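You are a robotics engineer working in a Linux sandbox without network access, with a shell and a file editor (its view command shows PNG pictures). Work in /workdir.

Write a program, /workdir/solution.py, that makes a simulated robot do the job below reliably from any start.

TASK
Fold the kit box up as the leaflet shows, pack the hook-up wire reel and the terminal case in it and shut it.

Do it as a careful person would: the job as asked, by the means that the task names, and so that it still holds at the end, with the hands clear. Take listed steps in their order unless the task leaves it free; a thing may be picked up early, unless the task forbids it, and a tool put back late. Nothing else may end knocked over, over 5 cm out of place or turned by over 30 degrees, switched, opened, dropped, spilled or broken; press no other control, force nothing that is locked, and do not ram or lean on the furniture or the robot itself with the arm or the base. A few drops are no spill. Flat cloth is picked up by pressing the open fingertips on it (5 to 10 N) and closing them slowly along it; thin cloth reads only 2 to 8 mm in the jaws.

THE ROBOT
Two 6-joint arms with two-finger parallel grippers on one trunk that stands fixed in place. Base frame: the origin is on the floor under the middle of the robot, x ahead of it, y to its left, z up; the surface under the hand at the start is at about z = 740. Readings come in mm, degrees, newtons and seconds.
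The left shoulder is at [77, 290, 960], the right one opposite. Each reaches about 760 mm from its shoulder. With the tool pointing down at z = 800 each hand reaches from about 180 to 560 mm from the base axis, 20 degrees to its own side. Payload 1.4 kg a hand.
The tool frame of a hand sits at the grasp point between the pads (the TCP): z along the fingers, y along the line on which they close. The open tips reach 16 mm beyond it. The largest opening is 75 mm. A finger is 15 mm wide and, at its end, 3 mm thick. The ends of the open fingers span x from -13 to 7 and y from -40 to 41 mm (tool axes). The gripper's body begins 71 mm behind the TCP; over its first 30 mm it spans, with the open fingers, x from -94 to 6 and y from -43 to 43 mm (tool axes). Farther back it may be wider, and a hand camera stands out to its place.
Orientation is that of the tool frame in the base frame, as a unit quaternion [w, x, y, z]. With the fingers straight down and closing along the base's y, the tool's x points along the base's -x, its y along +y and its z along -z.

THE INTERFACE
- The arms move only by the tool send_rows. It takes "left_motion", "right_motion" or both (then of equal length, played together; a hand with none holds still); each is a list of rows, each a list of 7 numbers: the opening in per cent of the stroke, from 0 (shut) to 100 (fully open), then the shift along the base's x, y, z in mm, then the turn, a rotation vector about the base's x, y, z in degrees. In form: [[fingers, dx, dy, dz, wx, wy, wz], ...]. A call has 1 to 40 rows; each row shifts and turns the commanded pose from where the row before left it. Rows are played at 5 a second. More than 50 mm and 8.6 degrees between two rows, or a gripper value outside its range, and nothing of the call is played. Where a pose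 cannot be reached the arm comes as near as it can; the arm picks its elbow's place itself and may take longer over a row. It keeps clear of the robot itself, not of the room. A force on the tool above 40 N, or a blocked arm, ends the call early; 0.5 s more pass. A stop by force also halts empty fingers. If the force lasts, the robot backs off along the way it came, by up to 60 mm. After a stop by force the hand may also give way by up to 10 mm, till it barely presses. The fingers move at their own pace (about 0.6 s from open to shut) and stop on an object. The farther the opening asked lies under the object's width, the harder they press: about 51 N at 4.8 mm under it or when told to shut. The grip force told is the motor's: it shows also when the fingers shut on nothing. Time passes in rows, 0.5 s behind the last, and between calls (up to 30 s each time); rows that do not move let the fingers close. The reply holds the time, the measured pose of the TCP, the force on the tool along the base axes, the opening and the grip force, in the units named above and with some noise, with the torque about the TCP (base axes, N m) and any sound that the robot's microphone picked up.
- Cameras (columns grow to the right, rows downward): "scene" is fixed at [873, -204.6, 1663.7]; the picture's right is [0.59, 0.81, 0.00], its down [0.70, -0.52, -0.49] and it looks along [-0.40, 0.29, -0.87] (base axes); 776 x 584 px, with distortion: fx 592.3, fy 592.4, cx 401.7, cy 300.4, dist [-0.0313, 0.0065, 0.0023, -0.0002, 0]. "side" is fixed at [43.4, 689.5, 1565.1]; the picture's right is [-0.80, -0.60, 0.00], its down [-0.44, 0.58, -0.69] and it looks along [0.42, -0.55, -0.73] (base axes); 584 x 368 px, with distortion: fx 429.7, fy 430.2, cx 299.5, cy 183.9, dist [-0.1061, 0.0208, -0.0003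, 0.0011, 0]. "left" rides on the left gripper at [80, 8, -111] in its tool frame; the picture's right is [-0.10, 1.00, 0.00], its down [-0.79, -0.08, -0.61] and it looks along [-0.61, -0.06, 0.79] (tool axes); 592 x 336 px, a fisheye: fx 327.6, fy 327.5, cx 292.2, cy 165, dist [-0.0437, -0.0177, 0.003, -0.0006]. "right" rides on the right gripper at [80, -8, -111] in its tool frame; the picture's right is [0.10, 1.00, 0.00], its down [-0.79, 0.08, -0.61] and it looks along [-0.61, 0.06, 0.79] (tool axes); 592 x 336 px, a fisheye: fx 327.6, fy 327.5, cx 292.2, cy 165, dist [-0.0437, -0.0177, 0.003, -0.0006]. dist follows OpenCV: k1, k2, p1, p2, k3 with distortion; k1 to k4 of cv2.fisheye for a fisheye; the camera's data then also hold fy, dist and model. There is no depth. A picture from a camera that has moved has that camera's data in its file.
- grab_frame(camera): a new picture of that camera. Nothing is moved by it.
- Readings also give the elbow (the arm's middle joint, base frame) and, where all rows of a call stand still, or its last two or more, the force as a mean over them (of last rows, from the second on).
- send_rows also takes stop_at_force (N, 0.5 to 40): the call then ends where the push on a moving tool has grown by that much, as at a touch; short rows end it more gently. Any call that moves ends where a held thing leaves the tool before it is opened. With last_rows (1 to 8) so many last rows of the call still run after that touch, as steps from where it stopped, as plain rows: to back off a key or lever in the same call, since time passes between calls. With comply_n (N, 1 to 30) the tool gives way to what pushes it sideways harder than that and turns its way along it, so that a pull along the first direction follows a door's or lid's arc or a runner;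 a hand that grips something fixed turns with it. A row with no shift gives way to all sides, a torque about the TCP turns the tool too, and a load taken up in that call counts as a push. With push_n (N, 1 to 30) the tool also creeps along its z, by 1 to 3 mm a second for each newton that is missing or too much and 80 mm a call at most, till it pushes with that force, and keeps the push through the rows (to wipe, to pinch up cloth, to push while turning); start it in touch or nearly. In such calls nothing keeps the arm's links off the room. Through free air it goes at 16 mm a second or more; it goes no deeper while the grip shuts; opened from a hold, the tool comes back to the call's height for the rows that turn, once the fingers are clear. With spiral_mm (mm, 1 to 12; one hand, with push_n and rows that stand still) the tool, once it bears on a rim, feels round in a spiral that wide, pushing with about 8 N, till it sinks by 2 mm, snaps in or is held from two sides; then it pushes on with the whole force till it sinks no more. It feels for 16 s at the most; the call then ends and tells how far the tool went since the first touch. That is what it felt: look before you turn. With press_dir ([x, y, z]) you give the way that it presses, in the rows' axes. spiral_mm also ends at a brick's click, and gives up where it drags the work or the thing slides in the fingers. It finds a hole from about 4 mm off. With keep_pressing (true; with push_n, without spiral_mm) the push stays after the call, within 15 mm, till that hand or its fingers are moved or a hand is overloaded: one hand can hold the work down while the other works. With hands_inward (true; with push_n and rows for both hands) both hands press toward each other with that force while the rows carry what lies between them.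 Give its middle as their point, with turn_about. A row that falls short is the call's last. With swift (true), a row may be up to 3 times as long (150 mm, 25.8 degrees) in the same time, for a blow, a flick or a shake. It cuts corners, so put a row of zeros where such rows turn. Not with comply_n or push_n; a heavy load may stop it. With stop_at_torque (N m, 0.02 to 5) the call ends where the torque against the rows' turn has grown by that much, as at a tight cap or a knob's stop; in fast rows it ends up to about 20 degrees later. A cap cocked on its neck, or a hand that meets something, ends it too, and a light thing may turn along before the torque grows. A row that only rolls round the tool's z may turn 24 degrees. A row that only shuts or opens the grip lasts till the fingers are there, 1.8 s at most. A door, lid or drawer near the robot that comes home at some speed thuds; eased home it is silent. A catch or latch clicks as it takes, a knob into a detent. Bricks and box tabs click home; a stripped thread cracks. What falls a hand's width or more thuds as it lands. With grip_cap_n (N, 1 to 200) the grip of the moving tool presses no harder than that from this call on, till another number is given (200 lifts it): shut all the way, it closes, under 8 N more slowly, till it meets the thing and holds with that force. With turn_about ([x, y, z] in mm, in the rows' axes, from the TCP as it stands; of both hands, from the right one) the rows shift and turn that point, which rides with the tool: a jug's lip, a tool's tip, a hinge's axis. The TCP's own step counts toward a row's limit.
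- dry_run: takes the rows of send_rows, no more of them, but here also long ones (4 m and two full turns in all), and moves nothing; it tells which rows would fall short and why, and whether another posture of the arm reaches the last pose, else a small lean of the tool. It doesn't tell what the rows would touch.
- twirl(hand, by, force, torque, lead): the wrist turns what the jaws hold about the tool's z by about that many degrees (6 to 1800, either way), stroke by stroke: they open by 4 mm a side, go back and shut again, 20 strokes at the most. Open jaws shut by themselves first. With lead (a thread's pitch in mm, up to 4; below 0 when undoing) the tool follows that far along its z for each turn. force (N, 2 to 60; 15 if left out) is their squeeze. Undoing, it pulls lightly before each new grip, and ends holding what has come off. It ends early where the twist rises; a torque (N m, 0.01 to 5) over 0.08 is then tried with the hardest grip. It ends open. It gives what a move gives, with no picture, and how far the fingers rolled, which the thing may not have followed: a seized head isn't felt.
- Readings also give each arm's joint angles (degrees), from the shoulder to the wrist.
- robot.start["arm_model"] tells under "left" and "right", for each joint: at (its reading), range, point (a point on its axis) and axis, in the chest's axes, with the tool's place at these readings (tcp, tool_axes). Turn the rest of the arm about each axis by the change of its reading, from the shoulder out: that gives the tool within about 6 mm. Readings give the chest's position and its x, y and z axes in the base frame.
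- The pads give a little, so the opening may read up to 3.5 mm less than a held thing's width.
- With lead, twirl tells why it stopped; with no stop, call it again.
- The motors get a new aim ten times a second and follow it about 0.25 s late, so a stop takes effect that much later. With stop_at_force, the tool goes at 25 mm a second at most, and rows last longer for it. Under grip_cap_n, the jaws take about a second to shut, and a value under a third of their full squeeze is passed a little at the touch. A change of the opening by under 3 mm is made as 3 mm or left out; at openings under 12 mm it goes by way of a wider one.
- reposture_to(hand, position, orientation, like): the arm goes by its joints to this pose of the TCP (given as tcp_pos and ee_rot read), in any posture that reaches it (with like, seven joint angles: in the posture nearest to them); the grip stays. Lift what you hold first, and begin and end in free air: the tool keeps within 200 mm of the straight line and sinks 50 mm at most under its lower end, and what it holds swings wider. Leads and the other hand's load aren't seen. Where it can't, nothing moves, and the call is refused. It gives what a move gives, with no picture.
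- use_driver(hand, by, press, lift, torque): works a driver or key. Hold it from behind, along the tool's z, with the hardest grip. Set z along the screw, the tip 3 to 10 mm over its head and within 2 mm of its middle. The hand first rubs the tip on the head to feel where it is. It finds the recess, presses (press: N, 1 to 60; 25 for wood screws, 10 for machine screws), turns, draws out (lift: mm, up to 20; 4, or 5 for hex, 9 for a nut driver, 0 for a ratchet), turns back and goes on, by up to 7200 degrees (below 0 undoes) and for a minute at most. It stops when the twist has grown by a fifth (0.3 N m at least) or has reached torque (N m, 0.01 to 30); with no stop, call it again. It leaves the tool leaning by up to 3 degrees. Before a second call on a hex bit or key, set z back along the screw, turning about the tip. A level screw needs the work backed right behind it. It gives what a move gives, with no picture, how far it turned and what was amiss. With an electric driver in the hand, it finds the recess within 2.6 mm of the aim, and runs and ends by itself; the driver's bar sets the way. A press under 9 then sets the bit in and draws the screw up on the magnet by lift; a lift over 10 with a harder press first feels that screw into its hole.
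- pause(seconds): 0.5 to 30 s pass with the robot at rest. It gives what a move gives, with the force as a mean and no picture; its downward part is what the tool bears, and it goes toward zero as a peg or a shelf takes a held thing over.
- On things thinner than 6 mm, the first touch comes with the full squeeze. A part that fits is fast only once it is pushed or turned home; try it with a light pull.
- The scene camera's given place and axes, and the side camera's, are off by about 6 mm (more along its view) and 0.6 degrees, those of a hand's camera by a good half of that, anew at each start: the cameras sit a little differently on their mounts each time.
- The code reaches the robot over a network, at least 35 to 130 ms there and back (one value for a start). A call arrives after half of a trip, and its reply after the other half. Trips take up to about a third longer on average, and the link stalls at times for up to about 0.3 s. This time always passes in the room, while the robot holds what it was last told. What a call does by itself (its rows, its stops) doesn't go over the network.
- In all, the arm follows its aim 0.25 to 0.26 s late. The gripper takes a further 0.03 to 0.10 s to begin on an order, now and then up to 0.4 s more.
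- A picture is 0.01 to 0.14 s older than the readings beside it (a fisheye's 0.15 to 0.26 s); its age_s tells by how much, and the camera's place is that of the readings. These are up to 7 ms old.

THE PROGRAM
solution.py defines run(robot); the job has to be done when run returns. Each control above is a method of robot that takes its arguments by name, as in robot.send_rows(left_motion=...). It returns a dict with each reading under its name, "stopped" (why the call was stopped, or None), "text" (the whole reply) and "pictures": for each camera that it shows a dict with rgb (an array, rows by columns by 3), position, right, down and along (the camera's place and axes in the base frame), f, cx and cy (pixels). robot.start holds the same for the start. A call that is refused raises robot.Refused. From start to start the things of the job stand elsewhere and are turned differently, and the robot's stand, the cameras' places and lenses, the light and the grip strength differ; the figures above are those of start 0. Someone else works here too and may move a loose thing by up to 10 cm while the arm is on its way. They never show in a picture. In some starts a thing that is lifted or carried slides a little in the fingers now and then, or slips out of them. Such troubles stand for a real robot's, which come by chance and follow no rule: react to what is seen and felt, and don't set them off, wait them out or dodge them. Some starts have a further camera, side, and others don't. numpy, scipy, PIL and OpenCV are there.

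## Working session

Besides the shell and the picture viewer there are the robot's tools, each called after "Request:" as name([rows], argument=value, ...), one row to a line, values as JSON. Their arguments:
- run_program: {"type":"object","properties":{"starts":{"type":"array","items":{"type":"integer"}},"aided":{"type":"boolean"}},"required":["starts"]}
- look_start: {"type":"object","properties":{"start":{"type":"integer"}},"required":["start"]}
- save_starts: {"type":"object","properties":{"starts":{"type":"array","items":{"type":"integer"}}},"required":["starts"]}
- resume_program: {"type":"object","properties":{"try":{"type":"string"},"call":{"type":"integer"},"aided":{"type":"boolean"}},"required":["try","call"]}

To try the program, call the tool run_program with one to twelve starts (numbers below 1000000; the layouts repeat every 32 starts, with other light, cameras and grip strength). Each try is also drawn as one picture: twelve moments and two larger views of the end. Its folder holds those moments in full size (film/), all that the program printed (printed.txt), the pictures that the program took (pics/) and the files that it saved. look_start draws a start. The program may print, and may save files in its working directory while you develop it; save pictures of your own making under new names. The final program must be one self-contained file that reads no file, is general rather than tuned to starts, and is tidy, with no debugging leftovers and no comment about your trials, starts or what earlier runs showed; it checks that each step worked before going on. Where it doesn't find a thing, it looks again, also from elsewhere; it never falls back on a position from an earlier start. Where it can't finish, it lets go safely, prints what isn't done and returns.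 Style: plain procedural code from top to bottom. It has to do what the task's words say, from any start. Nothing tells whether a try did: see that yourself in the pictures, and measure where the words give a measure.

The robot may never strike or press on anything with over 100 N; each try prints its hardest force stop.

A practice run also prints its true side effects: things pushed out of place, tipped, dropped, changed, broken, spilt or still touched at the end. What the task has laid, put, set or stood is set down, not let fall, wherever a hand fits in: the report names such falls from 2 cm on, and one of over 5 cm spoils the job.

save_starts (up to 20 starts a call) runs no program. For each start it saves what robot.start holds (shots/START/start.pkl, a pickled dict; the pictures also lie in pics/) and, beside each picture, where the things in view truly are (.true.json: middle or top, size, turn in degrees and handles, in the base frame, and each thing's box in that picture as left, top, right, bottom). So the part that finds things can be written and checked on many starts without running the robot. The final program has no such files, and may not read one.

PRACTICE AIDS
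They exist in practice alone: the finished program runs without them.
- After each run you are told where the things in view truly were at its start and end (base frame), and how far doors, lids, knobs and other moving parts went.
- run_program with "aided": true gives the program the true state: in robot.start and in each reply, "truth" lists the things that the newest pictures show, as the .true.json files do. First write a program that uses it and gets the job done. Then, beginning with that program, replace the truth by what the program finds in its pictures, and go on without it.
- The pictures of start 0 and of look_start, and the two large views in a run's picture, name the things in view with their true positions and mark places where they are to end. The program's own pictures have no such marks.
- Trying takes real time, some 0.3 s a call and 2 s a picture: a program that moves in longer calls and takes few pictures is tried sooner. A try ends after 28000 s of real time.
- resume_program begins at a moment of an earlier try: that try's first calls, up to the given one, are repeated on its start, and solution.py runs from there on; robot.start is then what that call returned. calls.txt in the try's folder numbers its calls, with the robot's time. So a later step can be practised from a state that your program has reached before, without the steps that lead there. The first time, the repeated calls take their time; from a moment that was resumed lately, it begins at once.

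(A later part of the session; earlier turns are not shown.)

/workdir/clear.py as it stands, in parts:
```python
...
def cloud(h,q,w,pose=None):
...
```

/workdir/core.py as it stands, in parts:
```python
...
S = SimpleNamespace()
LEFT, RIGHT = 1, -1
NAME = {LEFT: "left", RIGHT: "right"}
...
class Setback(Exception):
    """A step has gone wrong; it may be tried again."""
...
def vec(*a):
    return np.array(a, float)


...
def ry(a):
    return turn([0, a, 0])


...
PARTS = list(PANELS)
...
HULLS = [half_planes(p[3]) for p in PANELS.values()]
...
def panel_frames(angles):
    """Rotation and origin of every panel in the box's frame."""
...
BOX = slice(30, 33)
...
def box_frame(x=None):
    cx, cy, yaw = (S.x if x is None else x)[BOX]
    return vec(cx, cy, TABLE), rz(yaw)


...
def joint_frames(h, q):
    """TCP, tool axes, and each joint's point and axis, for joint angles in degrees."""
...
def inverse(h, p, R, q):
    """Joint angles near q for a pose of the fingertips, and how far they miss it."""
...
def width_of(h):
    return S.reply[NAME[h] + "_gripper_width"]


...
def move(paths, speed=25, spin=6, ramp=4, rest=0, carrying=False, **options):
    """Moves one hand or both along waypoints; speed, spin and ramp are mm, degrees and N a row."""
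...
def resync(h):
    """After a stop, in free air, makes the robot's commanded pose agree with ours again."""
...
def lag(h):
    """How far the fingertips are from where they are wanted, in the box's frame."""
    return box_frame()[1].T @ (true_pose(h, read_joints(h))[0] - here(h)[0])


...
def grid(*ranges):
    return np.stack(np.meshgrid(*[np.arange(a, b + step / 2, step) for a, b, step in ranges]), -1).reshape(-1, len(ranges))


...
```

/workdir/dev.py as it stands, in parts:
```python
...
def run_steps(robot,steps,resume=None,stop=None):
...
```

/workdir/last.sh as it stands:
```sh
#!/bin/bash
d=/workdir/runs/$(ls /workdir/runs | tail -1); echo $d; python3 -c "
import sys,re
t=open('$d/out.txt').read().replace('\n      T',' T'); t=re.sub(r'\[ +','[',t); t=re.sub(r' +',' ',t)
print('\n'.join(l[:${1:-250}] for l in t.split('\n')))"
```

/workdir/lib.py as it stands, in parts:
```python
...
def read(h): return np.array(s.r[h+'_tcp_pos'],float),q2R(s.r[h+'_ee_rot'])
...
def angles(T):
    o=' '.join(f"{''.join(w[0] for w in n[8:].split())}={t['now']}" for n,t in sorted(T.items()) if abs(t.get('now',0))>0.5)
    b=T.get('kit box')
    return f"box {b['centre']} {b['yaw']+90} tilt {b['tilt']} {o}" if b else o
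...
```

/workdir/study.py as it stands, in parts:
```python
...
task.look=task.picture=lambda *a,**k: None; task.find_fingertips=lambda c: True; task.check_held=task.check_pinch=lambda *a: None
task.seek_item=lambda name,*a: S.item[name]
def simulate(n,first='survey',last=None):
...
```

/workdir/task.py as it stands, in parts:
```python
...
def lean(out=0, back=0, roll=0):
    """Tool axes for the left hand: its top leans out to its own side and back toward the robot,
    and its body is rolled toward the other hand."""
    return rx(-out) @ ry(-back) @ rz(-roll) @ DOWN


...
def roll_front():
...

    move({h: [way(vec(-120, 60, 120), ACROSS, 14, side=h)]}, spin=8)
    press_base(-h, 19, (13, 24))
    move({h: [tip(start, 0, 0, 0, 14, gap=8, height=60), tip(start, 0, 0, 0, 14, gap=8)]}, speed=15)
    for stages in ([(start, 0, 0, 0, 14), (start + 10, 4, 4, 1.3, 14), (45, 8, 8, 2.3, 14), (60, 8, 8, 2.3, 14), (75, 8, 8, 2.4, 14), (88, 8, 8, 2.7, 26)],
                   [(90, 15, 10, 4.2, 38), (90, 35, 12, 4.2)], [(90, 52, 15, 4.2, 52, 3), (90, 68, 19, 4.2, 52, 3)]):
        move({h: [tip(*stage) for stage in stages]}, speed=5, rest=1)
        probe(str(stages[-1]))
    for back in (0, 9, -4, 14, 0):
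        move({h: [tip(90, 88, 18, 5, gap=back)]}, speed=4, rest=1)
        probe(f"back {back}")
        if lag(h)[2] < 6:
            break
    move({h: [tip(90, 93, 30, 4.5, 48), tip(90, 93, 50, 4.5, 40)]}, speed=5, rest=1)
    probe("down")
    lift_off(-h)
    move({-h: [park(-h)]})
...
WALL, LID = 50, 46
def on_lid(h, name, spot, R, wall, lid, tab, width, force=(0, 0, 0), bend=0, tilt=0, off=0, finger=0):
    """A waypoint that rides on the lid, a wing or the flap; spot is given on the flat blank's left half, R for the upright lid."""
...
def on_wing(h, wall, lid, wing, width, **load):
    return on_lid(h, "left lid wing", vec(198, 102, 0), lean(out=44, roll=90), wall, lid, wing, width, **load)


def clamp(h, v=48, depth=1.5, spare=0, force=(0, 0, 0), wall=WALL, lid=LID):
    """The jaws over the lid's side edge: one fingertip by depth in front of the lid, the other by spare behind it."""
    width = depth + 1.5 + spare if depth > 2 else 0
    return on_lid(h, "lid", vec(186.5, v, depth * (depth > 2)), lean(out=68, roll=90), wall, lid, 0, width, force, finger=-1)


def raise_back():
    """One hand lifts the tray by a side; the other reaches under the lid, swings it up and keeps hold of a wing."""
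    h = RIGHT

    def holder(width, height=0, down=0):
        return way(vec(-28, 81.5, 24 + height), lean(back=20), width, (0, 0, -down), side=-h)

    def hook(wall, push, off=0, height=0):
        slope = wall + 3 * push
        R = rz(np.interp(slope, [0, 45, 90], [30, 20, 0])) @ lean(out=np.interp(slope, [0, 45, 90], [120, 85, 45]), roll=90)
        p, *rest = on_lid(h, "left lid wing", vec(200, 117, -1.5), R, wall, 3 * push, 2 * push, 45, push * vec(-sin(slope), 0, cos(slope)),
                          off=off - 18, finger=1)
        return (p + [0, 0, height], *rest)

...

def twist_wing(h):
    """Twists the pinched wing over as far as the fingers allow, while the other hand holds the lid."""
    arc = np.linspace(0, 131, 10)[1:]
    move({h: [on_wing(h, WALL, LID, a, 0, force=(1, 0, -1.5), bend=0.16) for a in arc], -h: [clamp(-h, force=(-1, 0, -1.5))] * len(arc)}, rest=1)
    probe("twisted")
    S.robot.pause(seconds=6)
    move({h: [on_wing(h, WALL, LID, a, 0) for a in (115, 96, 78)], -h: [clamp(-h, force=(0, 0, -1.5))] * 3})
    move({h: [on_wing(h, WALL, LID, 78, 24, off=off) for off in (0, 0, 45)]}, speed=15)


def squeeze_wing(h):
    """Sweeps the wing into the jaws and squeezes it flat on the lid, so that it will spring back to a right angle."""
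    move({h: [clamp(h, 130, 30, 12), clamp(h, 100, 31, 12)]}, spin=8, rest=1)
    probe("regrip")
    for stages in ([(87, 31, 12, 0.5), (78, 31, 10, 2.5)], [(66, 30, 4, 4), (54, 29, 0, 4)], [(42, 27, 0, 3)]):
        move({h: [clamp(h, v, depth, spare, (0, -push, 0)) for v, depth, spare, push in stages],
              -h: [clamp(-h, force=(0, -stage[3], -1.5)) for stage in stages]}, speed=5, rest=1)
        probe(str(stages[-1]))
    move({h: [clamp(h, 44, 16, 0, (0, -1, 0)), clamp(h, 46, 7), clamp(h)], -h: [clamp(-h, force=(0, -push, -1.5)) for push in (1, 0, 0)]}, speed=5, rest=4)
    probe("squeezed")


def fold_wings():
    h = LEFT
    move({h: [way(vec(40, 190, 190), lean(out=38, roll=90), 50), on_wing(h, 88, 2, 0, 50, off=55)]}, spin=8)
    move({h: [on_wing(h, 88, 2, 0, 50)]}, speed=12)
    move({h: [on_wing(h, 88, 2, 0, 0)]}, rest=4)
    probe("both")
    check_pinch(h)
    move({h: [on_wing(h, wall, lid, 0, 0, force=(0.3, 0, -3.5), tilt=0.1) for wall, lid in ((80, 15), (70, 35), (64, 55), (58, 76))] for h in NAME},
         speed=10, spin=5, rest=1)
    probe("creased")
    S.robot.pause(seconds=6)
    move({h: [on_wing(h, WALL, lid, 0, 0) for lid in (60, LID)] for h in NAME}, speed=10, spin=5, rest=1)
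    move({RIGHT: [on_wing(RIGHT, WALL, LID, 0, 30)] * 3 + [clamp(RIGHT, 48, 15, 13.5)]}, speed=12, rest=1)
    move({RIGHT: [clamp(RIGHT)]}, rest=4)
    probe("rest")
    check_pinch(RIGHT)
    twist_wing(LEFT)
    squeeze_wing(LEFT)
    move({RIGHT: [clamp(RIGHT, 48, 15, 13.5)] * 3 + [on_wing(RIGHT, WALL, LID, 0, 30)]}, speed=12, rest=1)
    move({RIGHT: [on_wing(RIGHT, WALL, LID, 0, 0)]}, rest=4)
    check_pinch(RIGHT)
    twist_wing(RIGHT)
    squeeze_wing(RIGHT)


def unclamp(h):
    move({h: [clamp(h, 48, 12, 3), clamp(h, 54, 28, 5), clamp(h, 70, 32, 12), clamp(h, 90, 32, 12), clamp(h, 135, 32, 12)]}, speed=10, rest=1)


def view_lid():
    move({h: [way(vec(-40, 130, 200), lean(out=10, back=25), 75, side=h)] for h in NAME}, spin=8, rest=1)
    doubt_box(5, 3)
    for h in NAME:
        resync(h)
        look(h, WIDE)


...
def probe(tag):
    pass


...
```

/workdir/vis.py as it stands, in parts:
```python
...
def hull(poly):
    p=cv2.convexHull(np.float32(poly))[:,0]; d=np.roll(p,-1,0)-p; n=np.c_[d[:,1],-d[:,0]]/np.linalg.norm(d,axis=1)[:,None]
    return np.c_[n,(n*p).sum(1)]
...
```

```bash
cd /workdir; ./last.sh 230
```

```text
/workdir/runs/056_start18
[212] (88, 8, 8, 2.7, 26) l: tip[-78.9 23.2 77.3] lag[-1.9 1.2 -4. ] F[-2.4 1.9 -0.3] w25.9 T fw=90.6 iw=5.3 lbe=84.4 lfe=90.7 ls=82.8 rbe=85.7 rfe=90.8 rs=81.9 wt=7.3 box=(442.0, -74.0, 741.0, -1.0, 0)
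[214] (90, 35, 12, 4.2) l: tip[-70.7 22.7 66.8] lag[-1.4 0.7 -3.4] F[-3.2 1.2 3.2] w52.2 T fw=92.4 iw=12.9 lfe=107.9 rfe=106.0 wt=36.1
[216] (90, 68, 19, 4.2, 52, 3) l: tip[-63.4 21.7 53.7] lag[-3.4 -0.3 3.9] F[-3.6 3.1 11.2] w52.6 T iw=26.2 lfe=102.8 rfe=102.5 rs=82.8 wt=55.7 box=(443.0, -74.0, 741.0, -1.0, 0)
[218] back 0 l: tip[-61.4 23.5 51.2] lag[-5.3 1.5 11.8] F[-4.3 3.8 14.3] w52.2 T fw=91.6 iw=41.5 lfe=102.0 rfe=101.7 wt=51.3
[220] back 9 l: tip[-63.3 21.6 50.8] lag[1.9 -0.4 11.5] F[-0.4 1.8 8.5] w52.6 T iw=42.9 ls=83.9 rs=83.8 wt=52.0
[222] back -4 l: tip[-60.4 22.8 48.7] lag[-8.3 0.8 9.4] F[-5.2 3.1 13.6] w52.2 T iw=49.8 lfe=101.2 rfe=100.8 wt=50.5
[224] back 14 l: tip[-63. 20.5 47.3] lag[7.2 -1.5 8. ] F[2.1 0.5 7.7] w52.6 T iw=52.2 lfe=100.5 ls=85.1 rs=85.0
[226] back 0 l: tip[-65.3 24.1 26.1] lag[-9.2 2.1 -13.2] F[0.5 0.3 4.1] w52.6 T fw=87.7 iw=53.5 lfe=89.5 ls=89.4 rfe=89.5 rs=89.4 wt=89.0
[228] down l: tip[-67.1 24. 19.6] lag[-6.7 2. -6.9] F[1.4 0.6 3.4] w40.3 T fw=88.7 iw=62.4 wt=96.6 box=(443.0, -73.0, 741.0, -1.0, 0)
[232] deep l: tip[-58.4 26.7 7.5] lag[-7.9 4.7 -6.5] F[0.8 0.4 1.3] w34.6 T iw=56.8 wt=91.0 box=(436.0, -78.0, 741.0, -1.0, 0)
[235] squeezed l: tip[-64.4 22.4 7.9] lag[-1.4 0.4 -6.1] F[0.5 -0.9 -0.1] w8.6 T fw=90.0 iw=110.8 lbe=83.6 rbe=84.9 wt=69.2 box=(443.0, -82.0, 742.0, -2.0, 0)
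[237] down T iw=102.8 wt=77.6 box=(442.0, -81.0, 742.0, -2.0, 0)
[242] look l 115/164 off0.00 box [455.4 -81.5 -1.9] err [12.4 -0.5 0.1] ls=90~1/89.1 rs=87~1/89.1 lfe=90~3/89.6 rfe=90~3/89.6 lbe=83~0/83.6 rbe=84~0/84.9 fw=89~3/89.6 wt=77~3/77.4 iw=103~3/101.5
== checkpoint roll_front call 242 t=456.8 cpu=2
[244] !! ['heard: click, click']
[244] pressed T iw=88.0 lfe=90.2 rfe=90.2 wt=92.2 box=(443.0, -81.0, 741.0, -2.0, 0)
== checkpoint click_front call 246 t=463.6 cpu=2
[249] look l 108/241 off0.00 box [454.3 -79.9 -1.7] err [13.3 0.1 0.3] ls=90~1/89.6 rs=88~1/89.6 lfe=90~3/89.6 rfe=90~3/89.6 lbe=83~0/83.6 rbe=84~0/84.9 fw=90~1/89.4 wt=90~1/91.9 iw=90~1/87.3
[252] lifted l: tip[-31.3 80.5 67.5] lag[-3.3 -1. -4.5] F[0.8 -0.8 -1.1] w2.2 T bw=-0.8 iw=87.3 box=(358.0, -54.0, 788.0, -1.0, 1)
[255] under l: tip[-31.8 80.5 67.5] lag[-3.8 -1. -4.5] F[1. -1.3 -0.6] w2.2 r: tip[207.2 -90.3 46.4] lag[-1.8 2. -1.3] F[0.1 -0.3 -1.1] w43.9 T box=(358.0, -54.0, 787.0, -1.0, 1)
[259] up l: tip[-30.1 78.1 20.4] lag[-2.1 -3.4 -3.6] F[0.4 -0.2 12.5] w2.2 r: tip[26.5 -100. 117.7] lag[-9.8 2.7 -1.7] F[2.8 -0.2 -0.4] w44.3 T bw=90.5 lbe=90.0 l=8.8 rbe=90.0 rlw=4.2 box=(359.0, -57.0, 742.0, -1.0, 0)
[261] pinched l: tip[-30.7 77.9 20.3] lag[-2.7 -3.6 -3.7] F[-0.4 0.7 13.9] w2.2 r: tip[57.8 -101.3 126.2] lag[-5.9 0.7 -6.6] F[-1.3 1.1 -0.5] w2.2 T bw=85.5 ls=90.6 l=5.1 lf=-1.2 rbe=89.3 rlw=-2.2 box=(356.0, -57.0, 743.0, -3.0, 1
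[264] look l 66/250 off0.00 box [370.5 -56.8 -4.2] err [16.5 -0.8 -0.2] ls=89~1/90.6 rs=88~1/89.6 lfe=90~3/89.6 rfe=91~2/89.6 rbe=84~0/89.2 fw=90~1/? wt=90~1/91.8 iw=90~1/87.3 bw=89~2/84.7 l=2~2/5.4 rlw=-0~0/-3.1 lf=0~0/-1.2
== checkpoint raise_back call 264 t=496.5 cpu=3
[267] both l: tip[64.6 100.5 127.7] lag[-3.6 -1.5 -5.2] F[-0.1 0.2 -0.5] w2.2 r: tip[65.5 -91.4 126.2] lag[-8.9 -0.3 -6.6] F[-0.1 -0.3 -0.2] w2.2 T bw=82.9 lbe=89.2 l=6.7 rlw=-4.6 box=(352.0, -55.0, 743.0, -5.0, 1)
[269] creased l: tip[32.6 98.1 99.6] lag[-1.4 -3.9 -2.6] F[0.4 -1.9 3.3] w2.2 r: tip[31. -98.2 96.9] lag[-3. 3.8 -5.3] F[0.6 1.5 1.1] w2.2 T bw=53.9 lbe=87.7 l=79.9 rbe=87.0 rlw=-2.9 box=(350.0, -55.0, 741.0, -6.0, 0)
[274] rest l: tip[84.4 97.6 120.1] lag[-4.2 -4.4 -1.1] F[-1.8 0.1 0.2] w2.2 r: tip[86.8 -49. 107.2] lag[-3.1 -1. -2.6] F[-0.9 1. 0.6] w2.2 T bw=48.3 llw=-1.2 l=45.9 rlw=-0.7 box=(357.0, -60.0, 745.0, -4.0, 2)
[276] twisted l: tip[68.9 64.8 115.6] lag[-1. 4.2 -3.6] F[-1.4 4.5 1.6] w2.2 r: tip[85.5 -49.5 100.9] lag[-4.3 -1.5 -8.9] F[0.4 -2.2 0.2] w2.2 T bw=43.3 lbe=87.0 llw=132.1 l=52.3 lf=-8.2 rbe=85.9 box=(352.0, -60.0, 744.0, -4.0, 2)
[281] regrip l: tip[80.8 100.3 111.3] lag[-0.3 0.3 2.5] F[0.7 1. -1.4] w43.2 r: tip[82.7 -49.4 99.3] lag[-7.2 -1.4 -10.5] F[-0.1 -0.5 1.2] w2.2 T bw=44.5 llw=77.3 l=49.8 lf=-1.4 box=(348.0, -58.0, 742.0, -4.0, 1)
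[283] (78, 31, 10, 2.5) l: tip[73.7 74. 106.4] lag[-6.4 -4. -2.4] F[-0.1 2.4 0.1] w43.2 r: tip[82.3 -48.4 99.6] lag[-7.6 -0.4 -10.2] F[0.7 -2. -0.1] w2.2 T llw=110.2 box=(347.0, -56.0, 742.0, -4.0, 1)
[285] !! ['stopped in row 7 (left hand): the held thing left the tool; the commanded pose is now the measured one']
[286] !! ['stopped in row 5 (left hand): the held thing left the tool; the commanded pose is now the measured one']
[287] !! ['stopped in row 4 (left hand): the held thing left the tool; the commanded pose is now the measured one']
[288] (54, 29, 0, 4) l: tip[70.7 43.8 111.7] lag[-5.5 -10.2 3.4] F[0.2 -0.1 0.2] w29.5 r: tip[85.5 -41.8 108.4] lag[-4.4 6.2 -1.4] F[-0.2 -0. -0.6] w2.2 T bw=46.9 llw=138.7 l=45.4 box=(354.0, -49.0, 745.0, -3.0, 3)
[290] !! ['stopped in row 4 (left hand): the held thing left the tool; the commanded pose is now the measured one']
[291] (42, 27, 0, 3) l: tip[75.1 35. 111.6] lag[-2.1 -7. 3.2] F[-3.2 -0.1 0.7] w28.4 r: tip[89.1 -43.8 108.6] lag[-0.8 4.2 -1.2] F[0.3 -0.5 0.3] w2.2 T llw=140.2 l=46.1 box=(359.0, -52.0, 745.0, -4.0, 3)
[293] squeezed l: tip[81.9 33.4 113.5] lag[-8. -14.6 3.7] F[-2.2 -5.7 0.6] w7.9 r: tip[84.4 -41.5 108.4] lag[-5.5 6.5 -1.4] F[-0.2 5.9 0. ] w2.2 T llw=172.0 l=45.1 box=(355.0, -48.0, 745.0, -4.0, 3)
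FAILED Setback('the right hand has no hold of the card') ['fold_wings:624', 'check_pinch:37']
```

```bash
cd /workdir && python3 - <<'E'
s=open('task.py').read()
s=s.replace("for back in (0, 9, -4, 14, 0):","for back in (0, 12, -2, 18, 0, 18, 0):")
a=s.index("def clamp(h"); b=s.index("def raise_back")
s=s[:a]+'''def over_edge(h, v, depth, spare, force=(0, 0, 0), wall=WALL, lid=LID):
    """The jaws over the lid's side edge: one fingertip by depth in front of the lid, the other by spare behind it."""
    return on_lid(h, "lid", vec(186.5, v, depth), lean(out=68, roll=90), wall, lid, 0, depth + spare, force, finger=-1)


def clamp(h, force=(0, 0, 0), **angles):
    return over_edge(h, S.clamp_at[h], 0, 0, force, **angles)


def shut_on_lid(h):
    """Shuts the jaws on the lid, and notes where they have got hold so that the hands don't pull against each other."""
    S.clamp_at[h] = 48
    move({h: [clamp(h)]}, speed=5, rest=4)
    S.clamp_at[h] += h * (lag(h) - lag(-h))[1]
    move({h: [clamp(h)]})


'''+s[b:]
a=s.index("def twist_wing"); b=s.index("def view_lid")
t=s[a:b]
t=t.replace("clamp(-h, force=(-1, 0, -1.5))","clamp(-h, (-1, 0, -1.5))").replace("clamp(-h, force=(0, 0, -1.5))","clamp(-h, (0, 0, -1.5))")
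c=t.index("    move({h: [clamp(h, 130"); d=t.index("def fold_wings")
t=t[:c]+'''    move({h: [over_edge(h, 130, 30, 14), over_edge(h, 100, 31, 14)]}, spin=8, rest=1)
    probe("regrip")
    stages = (87, 31, 0.5, 0), (78, 31, 2, 0), (66, 30, 2.5, 1), (54, 29, 2.5, 1.5)
    move({h: [over_edge(h, v, depth, 14, (back, -push, 0)) for v, depth, push, back in stages],
          -h: [clamp(-h, (-back, -push, -1.5)) for _, _, push, back in stages]}, speed=5, rest=1)
    probe("swept")
    move({h: [over_edge(h, 50, 20, 0, (0, -1, 0)), over_edge(h, 48, 10, 0)], -h: [clamp(-h, (0, -push, -1.5)) for push in (1, 0)]}, speed=5)
    shut_on_lid(h)
    probe(f"squeezed {S.clamp_at}")
    if not 4 < width_of(h) < 12:
        raise Setback("the wing hasn't gone into the jaws")


'''+t[d:]
t=t.replace('''    move({RIGHT: [on_wing(RIGHT, WALL, LID, 0, 30)] * 3 + [clamp(RIGHT, 48, 15, 13.5)]}, speed=12, rest=1)
    move({RIGHT: [clamp(RIGHT)]}, rest=4)
''','''    move({RIGHT: [on_wing(RIGHT, WALL, LID, 0, 30)] * 3 + [over_edge(RIGHT, 48, 15, 15)]}, speed=12, rest=1)
    S.clamp_at = {}
    shut_on_lid(RIGHT)
''').replace("[clamp(RIGHT, 48, 15, 13.5)] * 3","[over_edge(RIGHT, 48, 15, 15)] * 3")
t=t.replace("move({h: [clamp(h, 48, 12, 3), clamp(h, 54, 28, 5), clamp(h, 70, 32, 12), clamp(h, 90, 32, 12), clamp(h, 135, 32, 12)]}, speed=10, rest=1)",
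 "move({h: [over_edge(h, *stage) for stage in ((S.clamp_at[h], 12, 5), (54, 28, 8), (70, 32, 14), (90, 32, 14), (135, 32, 14))]}, speed=10, rest=1)\n    resync(h)")
s=s[:a]+t+s[b:]
open('task.py','w').write(s)
E
cat > solution.py <<'E'
import sys; sys.path.insert(0,'/workdir')
from dev import *
import task
hook(task)
def run(robot):
    run_steps(robot,task.STEPS,resume=('056_start18','raise_back'))
E
timeout 300 python3 study.py "[18]"
```

```text
Traceback (most recent call last):
  File "/workdir/study.py", line 59, in <module>
    G=simulate(n,last=sys.argv[2] if len(sys.argv)>2 else None); o=[]
  File "/workdir/study.py", line 32, in simulate
    if G.step not in('find_items','map_clutter'): f()
                                                  ~^^
  File "/workdir/task.py", line 636, in fold_wings
    squeeze_wing(LEFT)
    ~~~~~~~~~~~~^^^^^^
  File "/workdir/task.py", line 615, in squeeze_wing
    raise Setback("the wing hasn't gone into the jaws")
core.Setback: the wing hasn't gone into the jaws
```

Request:
resume_program(try="056_start18", call=264, aided=true)

```text
start 18: the program ran to its end; ended at 699 s after 109 calls; force stops 0; side effects: kb lid is still touched; picture: runs/057_start18/film.png
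truly, at the start (base frame, mm): kit box middle [414.0, -38.0, 741.0], turned -103.0 degrees; hook-up wire reel middle [304.0, -292.0, 749.0], turned -126.0 degrees; kit box inside top [416.0, -38.0, 743.0], turned -103.0 degrees; terminal case middle [326.0, 179.0, 749.0], turned -86.0 degrees; kit box right side middle [391.0, -141.0, 741.0], turned to -0.0 degrees (shut 90.0, open 0.0); kit box right front ear middle [301.0, -121.0, 741.0], turned to -0.0 degrees (shut 90.0, open 0.0); yellow plug middle [377.0, 584.0, 746.0], turned -90.0 degrees; kit box right back ear middle [479.0, -161.0, 741.0], turned to 0.0 degrees (shut 90.0, open 0.0); yellow plug middle [377.0, 632.0, 746.0], turned -90.0 degrees; yellow patch lead middle [270.0, 608.0, 742.0]; kit box front wall middle [325.0, -18.0, 741.0], turned to -0.0 degrees (shut 90.0, open 0.0); kit box wall top middle [299.0, -12.0, 741.0], turned to -0.0 degrees (shut 90.0, open 0.0); kit box inner wall middle [272.0, -6.0, 741.0], turned to 0.0 degrees (shut 90.0, open 0.0); kit box back wall middle [502.0, -58.0, 741.0], turned to -0.0 degrees (shut 90.0, open 0.0); black plug middle [307.0, 696.0, 746.0], turned -90.0 degrees; kit box right lid wing middle [568.0, -170.0, 741.0], turned to 0.0 degrees (shut 90.0, open 0.0)
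truly, at the end (base frame, mm): kit box middle [348.0, -27.0, 741.0], turned -89.0 degrees; hook-up wire reel middle [362.0, -56.0, 752.0], turned -92.0 degrees; kit box inside top [350.0, -27.0, 743.0], turned -89.0 degrees; terminal case middle [366.0, 6.0, 752.0], turned -89.0 degrees; kit box wall top middle [285.0, -28.0, 789.0], turned to 90.9 degrees (shut 90.0, open 0.0); kit box back wall middle [426.0, -26.0, 763.0], turned to 62.6 degrees (shut 90.0, open 0.0); kit box right back ear middle [413.0, -81.0, 766.0], turned to 87.6 degrees (shut 90.0, open 0.0); kit box lid middle [408.0, -26.0, 838.0], turned to 55.7 degrees (shut 90.0, open 0.0); kit box inner wall middle [288.0, -28.0, 766.0], turned to 88.2 degrees (shut 90.0, open 0.0); kit box front wall middle [281.0, -28.0, 766.0], turned to 89.4 degrees (shut 90.0, open 0.0); kit box left front ear middle [284.0, 24.0, 765.0], turned to 89.6 degrees (shut 90.0, open 0.0); kit box right lid wing middle [391.0, -104.0, 832.0], turned to 87.8 degrees (shut 90.0, open 0.0); kit box lid flap middle [359.0, -27.0, 893.0], turned to 59.4 degrees (shut 90.0, open 0.0); kit box left side middle [347.0, 54.0, 766.0], turned to 90.1 degrees (shut 90.0, open 0.0); kit box left back ear middle [412.0, 28.0, 765.0], turned to 87.9 degrees (shut 90.0, open 0.0); kit box left lid wing middle [390.0, 46.0, 833.0], turned to 103.2 degrees (shut 90.0, open 0.0)
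truly, parts that move: kit box right side turns from 90 (shut) to 0 (open) degrees: -0 at the start, -0 to 90 on the way, 89.5 at the end; kit box right front ear turns from 90 (shut) to 0 (open) degrees: -0 at the start, -0 to 106 on the way, 89.6 at the end; kit box right back ear turns from 90 (shut) to 0 (open) degrees: 0 at the start, 0 to 90 on the way, 87.6 at the end; kit box front wall turns from 90 (shut) to 0 (open) degrees: -0 at the start, -0 to 92.4 on the way, 89.4 at the end; kit box wall top turns from 90 (shut) to 0 (open) degrees: -0 at the start, -0 to 96.6 on the way, 90.9 at the end; kit box inner wall turns from 90 (shut) to 0 (open) degrees: 0 at the start, 0 to 110.9 on the way, 88.2 at the end; kit box back wall turns from 90 (shut) to 0 (open) degrees: -0 at the start, -0.8 to 90.5 on the way, 62.6 at the end; kit box right lid wing turns from 90 (shut) to 0 (open) degrees: 0 at the start, -4.7 to 172 on the way, 87.8 at the end
```

```bash
cd /workdir; ./last.sh 330 | sed -E 's/(ls|rs|lfe|rfe|fw|wt|iw)=[-0-9]+~[0-9]+\/[-0-9.?]+ ?//g'
```

```text
/workdir/runs/057_start18
[267] both l: tip[65. 100.4 128.7] lag[-3.3 -1.6 -4.2] F[-0.3 0.2 1.6] w2.2 r: tip[65.7 -91.5 126.1] lag[-8.7 -0.4 -6.7] F[-1. 0.7 0.9] w2.2 T bw=82.9 lbe=89.2 lfe=89.6 ls=90.6 l=6.7 lf=-1.2 rbe=89.1 rfe=89.6 rlw=-4.7 rs=89.6 wt=91.8 box=(353.0, -55.0, 743.0, -5.0, 1)
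[269] creased l: tip[32.8 98. 100.2] lag[-1.1 -4. -2. ] F[0.9 -2.6 3.5] w2.2 r: tip[31.2 -98.3 97. ] lag[-2.8 3.7 -5.1] F[0.1 1.4 2.4] w2.2 T bw=53.4 lbe=87.7 l=80.4 rbe=86.9 rlw=-3.0 box=(350.0, -55.0, 741.0, -6.0, 0)
[275] rest l: tip[85. 99.2 119.3] lag[-3.7 -2.8 -1.9] F[-1.6 -0. -0.3] w2.2 r: tip[86.5 -47.4 105.6] lag[-3.4 -2.5 -4.2] F[-0.5 -0.3 0.7] w2.2 T bw=48.2 iw=87.4 llw=-0.8 l=46.5 rlw=-0.8 box=(356.0, -56.0, 744.0, -4.0, 1)
[277] twisted l: tip[69.4 68. 115.5] lag[-0.5 7.4 -3.8] F[-3.1 4.9 1.3] w2.2 r: tip[85.6 -47. 100. ] lag[-4.2 -2. -9.8] F[0.4 -3.3 -0.6] w2.2 T bw=41.4 lbe=86.9 llw=132.9 l=54.1 lf=-8.3 rbe=85.8 box=(351.0, -55.0, 743.0, -5.0, 1)
[282] regrip l: tip[80.6 99.6 111.8] lag[-0.8 -0.4 2.9] F[-0.7 -0.2 -0.2] w44.3 r: tip[83.6 -46.8 98.8] lag[-6.3 -1.9 -11. ] F[-0.4 -0.1 0.9] w2.2 T bw=43.0 llw=77.9 l=51.6 lf=-1.4 box=(349.0, -53.0, 742.0, -4.0, 0)
[284] swept l: tip[78. 49.8 106.9] lag[-4.4 -4.2 -2.2] F[-2.7 1.7 0. ] w44.3 r: tip[82.4 -44. 99.2] lag[-7.4 1. -10.6] F[1.1 -1.5 0.8] w2.2 T llw=142.4 l=50.8 box=(347.0, -49.0, 742.0, -5.0, 0)
[288] squeezed {-1: np.float64(44.92949210014042), 1: np.float64(45.65145366298649)} l: tip[79.6 45. 105.2] lag[-10.2 -0.6 -4.6] F[-3.4 2.2 -0.3] w7.6 r: tip[82.8 -45.5 98. ] lag[-7.1 -0.6 -11.8] F[0.8 0.1 0.7] w2.2 T bw=41.1 llw=172.0 l=52.8 box=(346.0, -50.0, 742.0, -4.0, 0)
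[292] twisted l: tip[87. 43.6 103.9] lag[-2.9 -2.1 -5.9] F[0.1 -1.5 1.4] w7.6 r: tip[67. -49. 115.] lag[-2.9 11.6 -4.2] F[-1.4 0.6 -0.4] w2.2 T bw=34.4 lbe=86.2 l=62.3 rlw=131.3 box=(352.0, -53.0, 746.0, -2.0, 2)
[297] regrip l: tip[88.2 43.4 104.4] lag[-1.7 -2.2 -5.4] F[-0. 0.1 1.3] w7.6 r: tip[79.6 -99.6 107.8] lag[-1.8 0.4 -1.1] F[2.1 -1.5 -0.8] w45.0 T bw=39.2 l=56.0 rlw=77.1 box=(355.0, -58.0, 742.0, -2.0, 0)
[299] swept l: tip[86.6 42.6 104. ] lag[-3.2 -3. -5.8] F[-0.2 2.6 2.5] w7.6 r: tip[80.9 -50.9 111.2] lag[-1.5 3.1 2.2] F[-0. -2.4 -0.7] w42.1 T rlw=129.0 box=(355.0, -58.0, 741.0, -2.0, 0)
[301] !! ['stopped in row 3 (right hand): the held thing left the tool; the commanded pose is now the measured one']
[304] squeezed {-1: np.float64(47.93318545932567), 1: np.float64(45.65145366298649)} l: tip[87.1 46.4 103.7] lag[-2.7 0.7 -6.1] F[0.3 -0.6 -2.2] w7.6 r: tip[87.1 -47.4 109.9] lag[-2.8 0.5 0.1] F[-0.8 -0.1 0.7] w4.7 T bw=37.4 l=57.9 rlw=172.0 box=(353.0, -49.0, 742.0, -4.0, 0)
== checkpoint fold_wings call 305 t=584.1 cpu=2
[310] flap pinched l: tip[85.9 33.8 167.8] lag[2.7 1.8 -5.2] F[0.7 0.5 0.9] w2.2 r: tip[88. -46.6 110.9] lag[-1.9 1.3 1.1] F[0. -1.4 0.2] w4.7 T bw=39.0 llw=103.4 l=56.8 lf=0.2 box=(357.0, -47.0, 742.0, -5.0, 0)
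[312] twisted l: tip[154.2 34. 134.3] lag[2.4 2. -4.4] F[-0.8 -0.6 2.2] w2.2 r: tip[151.9 -47.3 90.3] lag[11.8 0.6 -1.6] F[-2.8 0.9 -0.1] w5.0 T bw=33.2 l=59.0 lf=97.1 box=(383.0, -52.0, 765.0, -5.0, 20)
[321] look l 103/180 off0.00 box [372.8 -42.4 -5.6] err [10.8 2.6 1.4] lbe=83~0/86.9 bw=49~3/? l=41~3/46.4 llw=103~1/103.3 rlw=105~3/103.6 lf=63~6/56.3
[322] look r 53/192 off0.00 box [373.4 -41.6 -6.1] err [11.4 3.4 0.9] lbe=83~0/86.9 rbe=84~0/85.8 bw=46~1/? l=44~1/46.4 llw=104~1/103.3 rlw=104~1/103.6 lf=63~6/56.3
== checkpoint fold_flap call 322 t=621.0 cpu=3
[325] look r 31/168 off0.00 box [381.1 -37. -9.8] err [18.1 8. -2.8] lbe=83~0/86.1 rbe=84~0/85.7 bw=45~1/34.3 l=44~1/60.7 llw=104~1/? rlw=103~1/103.5 lf=63~6/83.2
[330] look r 42/198 off0.02 box [419.4 -21.8 -0.4] err [30.4 5.2 -0.4] lbe=83~0/85.2 rbe=84~0/85.2 bw=45~1/31.4 l=44~1/43.3 llw=104~1/? rlw=103~1/87.8 lf=64~2/59.4
== checkpoint shift_last call 330 t=635.4 cpu=5
 items [([289.0, -319.0, 749.0], -43.0, 0), ([326.0, 179.0, 749.0], 4.0, 0)]
[333] hook-up wire reel [298. -315.8 -41.7]
 items [([289.0, -319.0, 749.0], -43.0, 0), ([326.0, 179.0, 749.0], 4.0, 0)]
[335] hook-up wire reel [297.1 -315.3 -41.6]
[344] packed r: tip[-4.7 -31.1 116.5] lag[0.3 0.9 1. ] F[0.2 0.1 -1. ] w68.4 T bw=31.5 fw=89.4 lbe=85.2 l=43.3 lf=59.4 rlw=87.8 box=(389.0, -27.0, 741.0, 0.0, 0)
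== checkpoint pack_reel call 345 t=656.8 cpu=5
 items [([402.0, -57.0, 752.0], -3.0, 0), ([326.0, 179.0, 749.0], 4.0, 0)]
[348] terminal case [332.4 183.8 3.3]
 items [([402.0, -57.0, 752.0], -3.0, 0), ([326.0, 179.0, 749.0], 4.0, 0)]
[350] terminal case [332. 184.2 4.7]
[359] packed l: tip[-5.5 34. 112.1] lag[-0.5 2. -3.4] F[-0.3 0.9 -0.9] w56.5 T 
== checkpoint pack_case call 360 t=680.8 cpu=6
[363] (72, np.float64(44.05156725883063), 2, 0, 40) l: tip[-60.7 -13.7 36.4] lag[9.8 -3.7 6.4] F[-0.2 0.9 0.8] w0.0 r: tip[66.5 -7.6 58.3] lag[-10.7 2.9 -4.4] F[2.6 -0.5 -0.1] w50.4 T bw=55.9 lbe=87.5 l=48.2 rbe=87.1 wt=90.9 box=(378.0, -27.0, 741.0, 0.0, 0)
[365] (88, np.float64(46.05156725883063), 3, 0, 46) l: tip[-58.1 -12.5 37.1] lag[12.4 -2.5 7.1] F[-0.6 -0.6 0.7] w0.0 r: tip[38. -6.3 60.6] lag[-19.1 4.2 -3.7] F[4.3 0.3 -1.5] w58.3 T bw=60.4 l=51.4 box=(349.0, -27.0, 741.0, 1.0, 0)
[367] (87, 56, 2, 0.9, 54) l: tip[-58.6 -13.2 37. ] lag[11.9 -3.2 7. ] F[-1.1 0.1 0.6] w0.0 r: tip[36.8 -8.2 58.5] lag[-15.2 2.3 -5.8] F[1.2 -0.3 -0.9] w66.2 T bw=65.0 l=54.4 rbe=87.8
[369] (85, 66, 0.5, 1.2, 56) l: tip[-61.8 -12.7 34.8] lag[8.7 -2.7 4.8] F[-0.1 -0.6 0.4] w0.0 r: tip[43.5 -9.5 57.6] lag[-6.8 1. -4.1] F[2.2 0.8 -1.3] w66.2 T bw=63.5 l=55.9
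FAILED Setback("the box doesn't look as it should") ['lower_lid:723', 'lk:71', 'look:616']
```

```bash
cd /workdir && python3 - <<'E'
s=open('study.py').read()
s=s.replace("task.seek_item=","task.width_of=lambda h: 6\ntask.seek_item=")
open('study.py','w').write(s)
E
cat > fl.py <<'E'
import study,task,core,clear
from task import *
np.set_printoptions(precision=0,suppress=True,linewidth=200)
G=study.simulate(0,last='fold_wings')
q0={h:S.arm[h].q.copy() for h in NAME}
print(S.arm[LEFT].range.T)
for bx,by,yaw in ((375,-15,0),(375,-55,-5),(375,-55,4),(360,20,-5)):
  S.x[BOX]=bx,by,yaw
  for out in (40,50,60):
    o=[]
    for tilt in (25,35,45):
        q=dict(q0); mm=99
        for t in np.linspace(0,1,8):
            w={LEFT:on_lid(LEFT,"lid flap",vec(250,32,0),lean(out=out,roll=90),WALL-tilt*t,LID,115*t,0),RIGHT:over_edge(RIGHT,48,0,0,wall=WALL-tilt*t)}
            for h in NAME: q[h],miss=inverse(h,*w[h][:2],q[h]); mm=min(mm,-miss if miss>1 else 99)
        m={h:np.minimum(q[h]-S.arm[h].range[:,0],S.arm[h].range[:,1]-q[h]) for h in NAME}
        C={k:clear.cloud(k,q[k],0) for k in NAME}; c=C[LEFT]
        d=np.hypot(np.maximum(c[:,0]-150,0),np.maximum(c[:,2]-850,0))-c[:,3]
        ext={h:np.linalg.norm(np.subtract(*joint_frames(h,q[h])[2][[3,1]])) for h in NAME}
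        o.append(f"t{tilt}: L{m[LEFT].min():.0f}j{m[LEFT].argmin()+1} R{m[RIGHT].min():.0f}j{m[RIGHT].argmin()+1} e{ext[RIGHT]:.0f} gap{clear.gap(C[1],C[-1])[0]} pl{d.min():.0f} z{min((C[k][:,2]-C[k][:,3]).min() for k in NAME)-740:.0f} {'MISS' if mm<0 else ''}")
    print(bx,by,yaw,out,*o,sep=' | ')
E
python3 fl.py
```

```text
[[-148.  -88.    2.  -88.    2. -118.]
 [ 173.  118.  175.   88.  178.  118.]]
375 | -15 | 0 | 40 | t25: L-13j4 R19j5 e466 gap83 pl91 z40  | t35: L2j4 R13j4 e510 gap83 pl114 z28  | t45: L17j4 R-9j4 e515 gap91 pl143 z15 MISS
375 | -15 | 0 | 50 | t25: L-12j4 R19j5 e466 gap83 pl105 z40  | t35: L2j4 R13j4 e510 gap83 pl128 z28  | t45: L16j4 R-9j4 e515 gap98 pl155 z15 MISS
375 | -15 | 0 | 60 | t25: L-10j4 R19j5 e466 gap84 pl125 z40  | t35: L3j4 R13j4 e510 gap84 pl148 z28  | t45: L15j4 R-9j4 e515 gap99 pl173 z15 MISS
375 | -55 | -5 | 40 | t25: L-6j4 R19j5 e445 gap83 pl103 z40  | t35: L8j4 R17j5 e490 gap83 pl126 z28  | t45: L23j4 R-16j4 e511 gap88 pl154 z14 MISS
375 | -55 | -5 | 50 | t25: L-6j4 R19j5 e445 gap83 pl120 z40  | t35: L8j4 R17j5 e490 gap83 pl143 z28  | t45: L21j4 R-16j4 e511 gap90 pl169 z14 MISS
375 | -55 | -5 | 60 | t25: L-3j4 R19j5 e445 gap84 pl141 z40  | t35: L9j4 R17j5 e490 gap84 pl164 z28  | t45: L21j4 R-16j4 e511 gap91 pl186 z14 MISS
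375 | -55 | 4 | 40 | t25: L-9j4 R9j4 e499 gap83 pl86 z40  | t35: L6j4 R-14j4 e516 gap85 pl109 z27 MISS | t45: L20j4 R-27j4 e512 gap83 pl137 z16 MISS
375 | -55 | 4 | 50 | t25: L-9j4 R9j4 e499 gap83 pl98 z40  | t35: L4j4 R-14j4 e516 gap89 pl121 z27 MISS | t45: L17j4 R-27j4 e512 gap100 pl147 z16 MISS
375 | -55 | 4 | 60 | t25: L-7j4 R9j4 e499 gap84 pl116 z40  | t35: L4j4 R-14j4 e516 gap90 pl138 z27 MISS | t45: L15j4 R-27j4 e512 gap110 pl163 z16 MISS
360 | 20 | -5 | 40 | t25: L-18j4 R21j5 e412 gap83 pl84 z40  | t35: L-2j4 R18j5 e453 gap83 pl107 z28  | t45: L14j4 R15j5 e492 gap83 pl137 z14 
360 | 20 | -5 | 50 | t25: L-16j4 R21j5 e412 gap83 pl101 z40  | t35: L-1j4 R18j5 e453 gap83 pl125 z28  | t45: L14j4 R15j5 e492 gap83 pl152 z14 
360 | 20 | -5 | 60 | t25: L-13j4 R21j5 e412 gap84 pl123 z40  | t35: L1j4 R18j5 e453 gap84 pl147 z28  | t45: L15j4 R15j5 e492 gap84 pl173 z14 
```

```bash
cd /workdir && cat clear.py
```

```text
from core import *
from scipy.spatial import cKDTree
def grid(x,y,z,s=8):
    g=[np.linspace(a,b,max(2,int((b-a)/s)+1)) for a,b in (x,y,z)]; P=np.stack(np.meshgrid(*g),-1).reshape(-1,3)
    on=np.any([np.isclose(P[:,i],a)|np.isclose(P[:,i],b) for i,(a,b) in enumerate((x,y,z))],0); return P[on]
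def finger(w):
    P=[]
    for d in np.arange(0,88,4.):
        lo=max(-94,-5.5-0.76*d-0.25*max(0,d-20)); th=3+0.28*d
        for x in np.linspace(lo,6,max(2,int((6-lo)/6))):
            t=3+(th-3)*min(1,(x-lo)/25)
            for sg in (1,-1): P+=[(x,sg*w/2,16-d),(x,sg*min(w/2+t,max(43,w/2+12)),16-d)]
    return np.array(P)
BODY=grid((-94,6),(-43,43),(-101,-71))
def cloud(h,q,w,pose=None):
    t,R,P,A=joint_frames(h,q)
    L=[(finger(w),0,0),(BODY,0,1),(np.array([(-44,0,z) for z in (-115,-130,-150)]),33,2),(np.array([(80,8*h,-111)])+np.outer([0,8],[.61,0,-.79]),20,3),(np.linspace((0,0,-140),(80,8*h,-125),10),6,4)]
    out=[np.c_[X@R.T+t,np.full(len(X),r),np.full(len(X),k)] for X,r,k in L]
    for a,b,r,k in ((P[5],P[4],36,5),(P[4],P[3],38,6),(P[3],P[2],36,7)):
        X=np.linspace(a,b,8 if k<7 else 20); out.append(np.c_[X,np.full(len(X),r),np.full(len(X),k)])
    for i,k in ((3,6),(4,5)):
        X=P[i]+np.outer([-15,15],A[i]); out.append(np.c_[X,np.full(2,36),np.full(2,k)])
    return np.vstack(out)
PART=['finger','body','motor','cam','stick','w5','w4','fore']
def gap(A,B):
    best=(1e9,)
    for k in np.unique(B[:,4]):
        b=B[B[:,4]==k]; d,_=cKDTree(b[:,:3]).query(A[:,:3]); d=d-A[:,3]-b[0,3]; i=d.argmin()
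        best=min(best,(round(d[i]),PART[int(A[i,4])],PART[int(k)]))
    return best
if __name__=='__main__':
    import pickle,re,collections
    G=collections.defaultdict(list)
    for run,n in (('014',37),('015',15)):
        out,S.arm=pickle.load(open(f'runs/{run}_start0/dry.pkl','rb'))
        for P,t in out:
            if 'other arm' not in t: continue
            k=int(re.search(r'row (\d+)',t).group(1)); C={}
            for h in NAME:
                (a,b,e),w=P[h]; C[h]=cloud(h,inverse(h,b[0]+(e[0]-b[0])*(k-2.4)/n,b[1],S.arm[h].q)[0],w)
            g=gap(C[1],C[-1]); G[tuple(sorted(g[1:]))].append(g[0])
    for k,v in sorted(G.items()): print(k,len(v),np.percentile(v,[0,25,50,75,100]))
```

```bash
cd /workdir && cat > fl.py <<'E'
import study,task,core,clear
from task import *
from scipy.spatial import cKDTree
np.set_printoptions(precision=0,suppress=True,linewidth=200)
G=study.simulate(0,last='fold_wings')
q0={h:S.arm[h].q.copy() for h in NAME}
DENSE=[np.array([[*p,0] for p in grid((-170,280,2),(-130,130,2)) if (hull[:,:2]@p-hull[:,2]).max()<0.1]) for hull in HULLS]
def panel_gaps(c,angles,tilt):
    A=np.array([angles.get(p,90) for p in PARTS],float); A[0]=0; Rs,ts=panel_frames(A); o,B=box_frame(); out={}
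    for k,p in enumerate(PARTS):
        if p in('left side','left lid wing','wall top','left back ear','lid','right lid wing'):
            P=DENSE[k]@Rs[k].T+ts[k]; P=((P-[66.6,0,1.5])@ry(tilt).T+[66.6,0,1.5])@B.T+o
            d=cKDTree(P).query(c[:,:3])[0]-c[:,3]-1.5; out[''.join(w[0] for w in p.split())]=f"{d.min():.0f}{clear.PART[int(c[d.argmin(),4])][0]}"
    return ' '.join(f'{k}={v}' for k,v in out.items())
def test(wall,lid,tilt,flap,v0,out,r=250,box=(345,-40,0)):
    S.x[BOX]=box; q=dict(q0)
    for t in np.linspace(0,1,6):
        w={LEFT:on_lid(LEFT,"lid flap",vec(r,v0,0),lean(out=out,roll=90),wall-tilt*t,lid,flap*t,0),RIGHT:over_edge(RIGHT,48,0,0,wall=wall-tilt*t,lid=lid)}
        for h in NAME: q[h],miss=inverse(h,*w[h][:2],q[h])
    m={h:np.minimum(q[h]-S.arm[h].range[:,0],S.arm[h].range[:,1]-q[h]) for h in NAME}
    C={k:clear.cloud(k,q[k],3) for k in NAME}
    ext=np.linalg.norm(np.subtract(*joint_frames(RIGHT,q[RIGHT])[2][[3,1]]))
    print((wall,lid,tilt,flap,v0,out,r),f"L{m[LEFT].min():.0f}j{m[LEFT].argmin()+1} R{m[RIGHT].min():.0f} e{ext:.0f} gap{clear.gap(C[1],C[-1])[0]}",panel_gaps(C[LEFT],{'back wall':wall,'lid':lid,'lid flap':flap,'left lid wing':103,'right lid wing':172},tilt))
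if __name__=='__main__':
  test(33,59,20,97,32,50)
  for v0,out in ((32,50),(12,50),(12,40),(0,35),(0,20),(12,10),(-5,60)):
    for wall,lid,tilt in ((46,46,37),(36,46,27)):
        test(wall,lid,tilt,114,v0,out)
E
python3 fl.py
```

```text
(33, 59, 20, 97, 32, 50, 250) L7j4 R19 e439 gap85 ls=37b lbe=57b wt=35b l=6f llw=-1f rlw=68f
(46, 46, 37, 114, 32, 50, 250) L8j4 R1 e510 gap83 ls=10b lbe=43b wt=28b l=4f llw=-0f rlw=67f
(36, 46, 27, 114, 32, 50, 250) L8j4 R1 e510 gap83 ls=22b lbe=41b wt=44b l=4f llw=-0f rlw=67f
(46, 46, 37, 114, 12, 50, 250) L10j4 R1 e510 gap65 ls=14w lbe=43b wt=22w l=4f llw=-0f rlw=47f
(36, 46, 27, 114, 12, 50, 250) L10j4 R1 e510 gap65 ls=28b lbe=41b wt=43m l=4f llw=-0f rlw=47f
(46, 46, 37, 114, 12, 40, 250) L13j4 R1 e510 gap65 ls=3m lbe=43b wt=3m l=5f llw=10f rlw=47f
(36, 46, 27, 114, 12, 40, 250) L13j4 R1 e510 gap65 ls=23m lbe=41b wt=26m l=5f llw=10f rlw=47f
(46, 46, 37, 114, 0, 35, 250) L16j4 R1 e510 gap54 ls=7m lbe=43b wt=-1m l=5f llw=21b rlw=35f
(36, 46, 27, 114, 0, 35, 250) L16j4 R1 e510 gap54 ls=26m lbe=41b wt=22m l=5f llw=21b rlw=35f
(46, 46, 37, 114, 0, 20, 250) L25j4 R1 e510 gap51 ls=23w lbe=46b wt=-5m l=6f llw=42b rlw=33f
(36, 46, 27, 114, 0, 20, 250) L-88j3 R1 e510 gap51 ls=25f lbe=42b wt=18m l=6f llw=42b rlw=33f
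(46, 46, 37, 114, 12, 10, 250) L31j4 R1 e510 gap54 ls=27w lbe=48b wt=-5m l=7f llw=41f rlw=40f
(36, 46, 27, 114, 12, 10, 250) L-83j3 R1 e510 gap54 ls=25f lbe=44b wt=17m l=7f llw=41f rlw=40f
(46, 46, 37, 114, -5, 60, 250) L11j4 R1 e510 gap52 ls=22w lbe=43b wt=35b l=3f llw=-0f rlw=32f
(36, 46, 27, 114, -5, 60, 250) L11j4 R1 e510 gap52 ls=31b lbe=41b wt=51b l=3f llw=-0f rlw=32f
```

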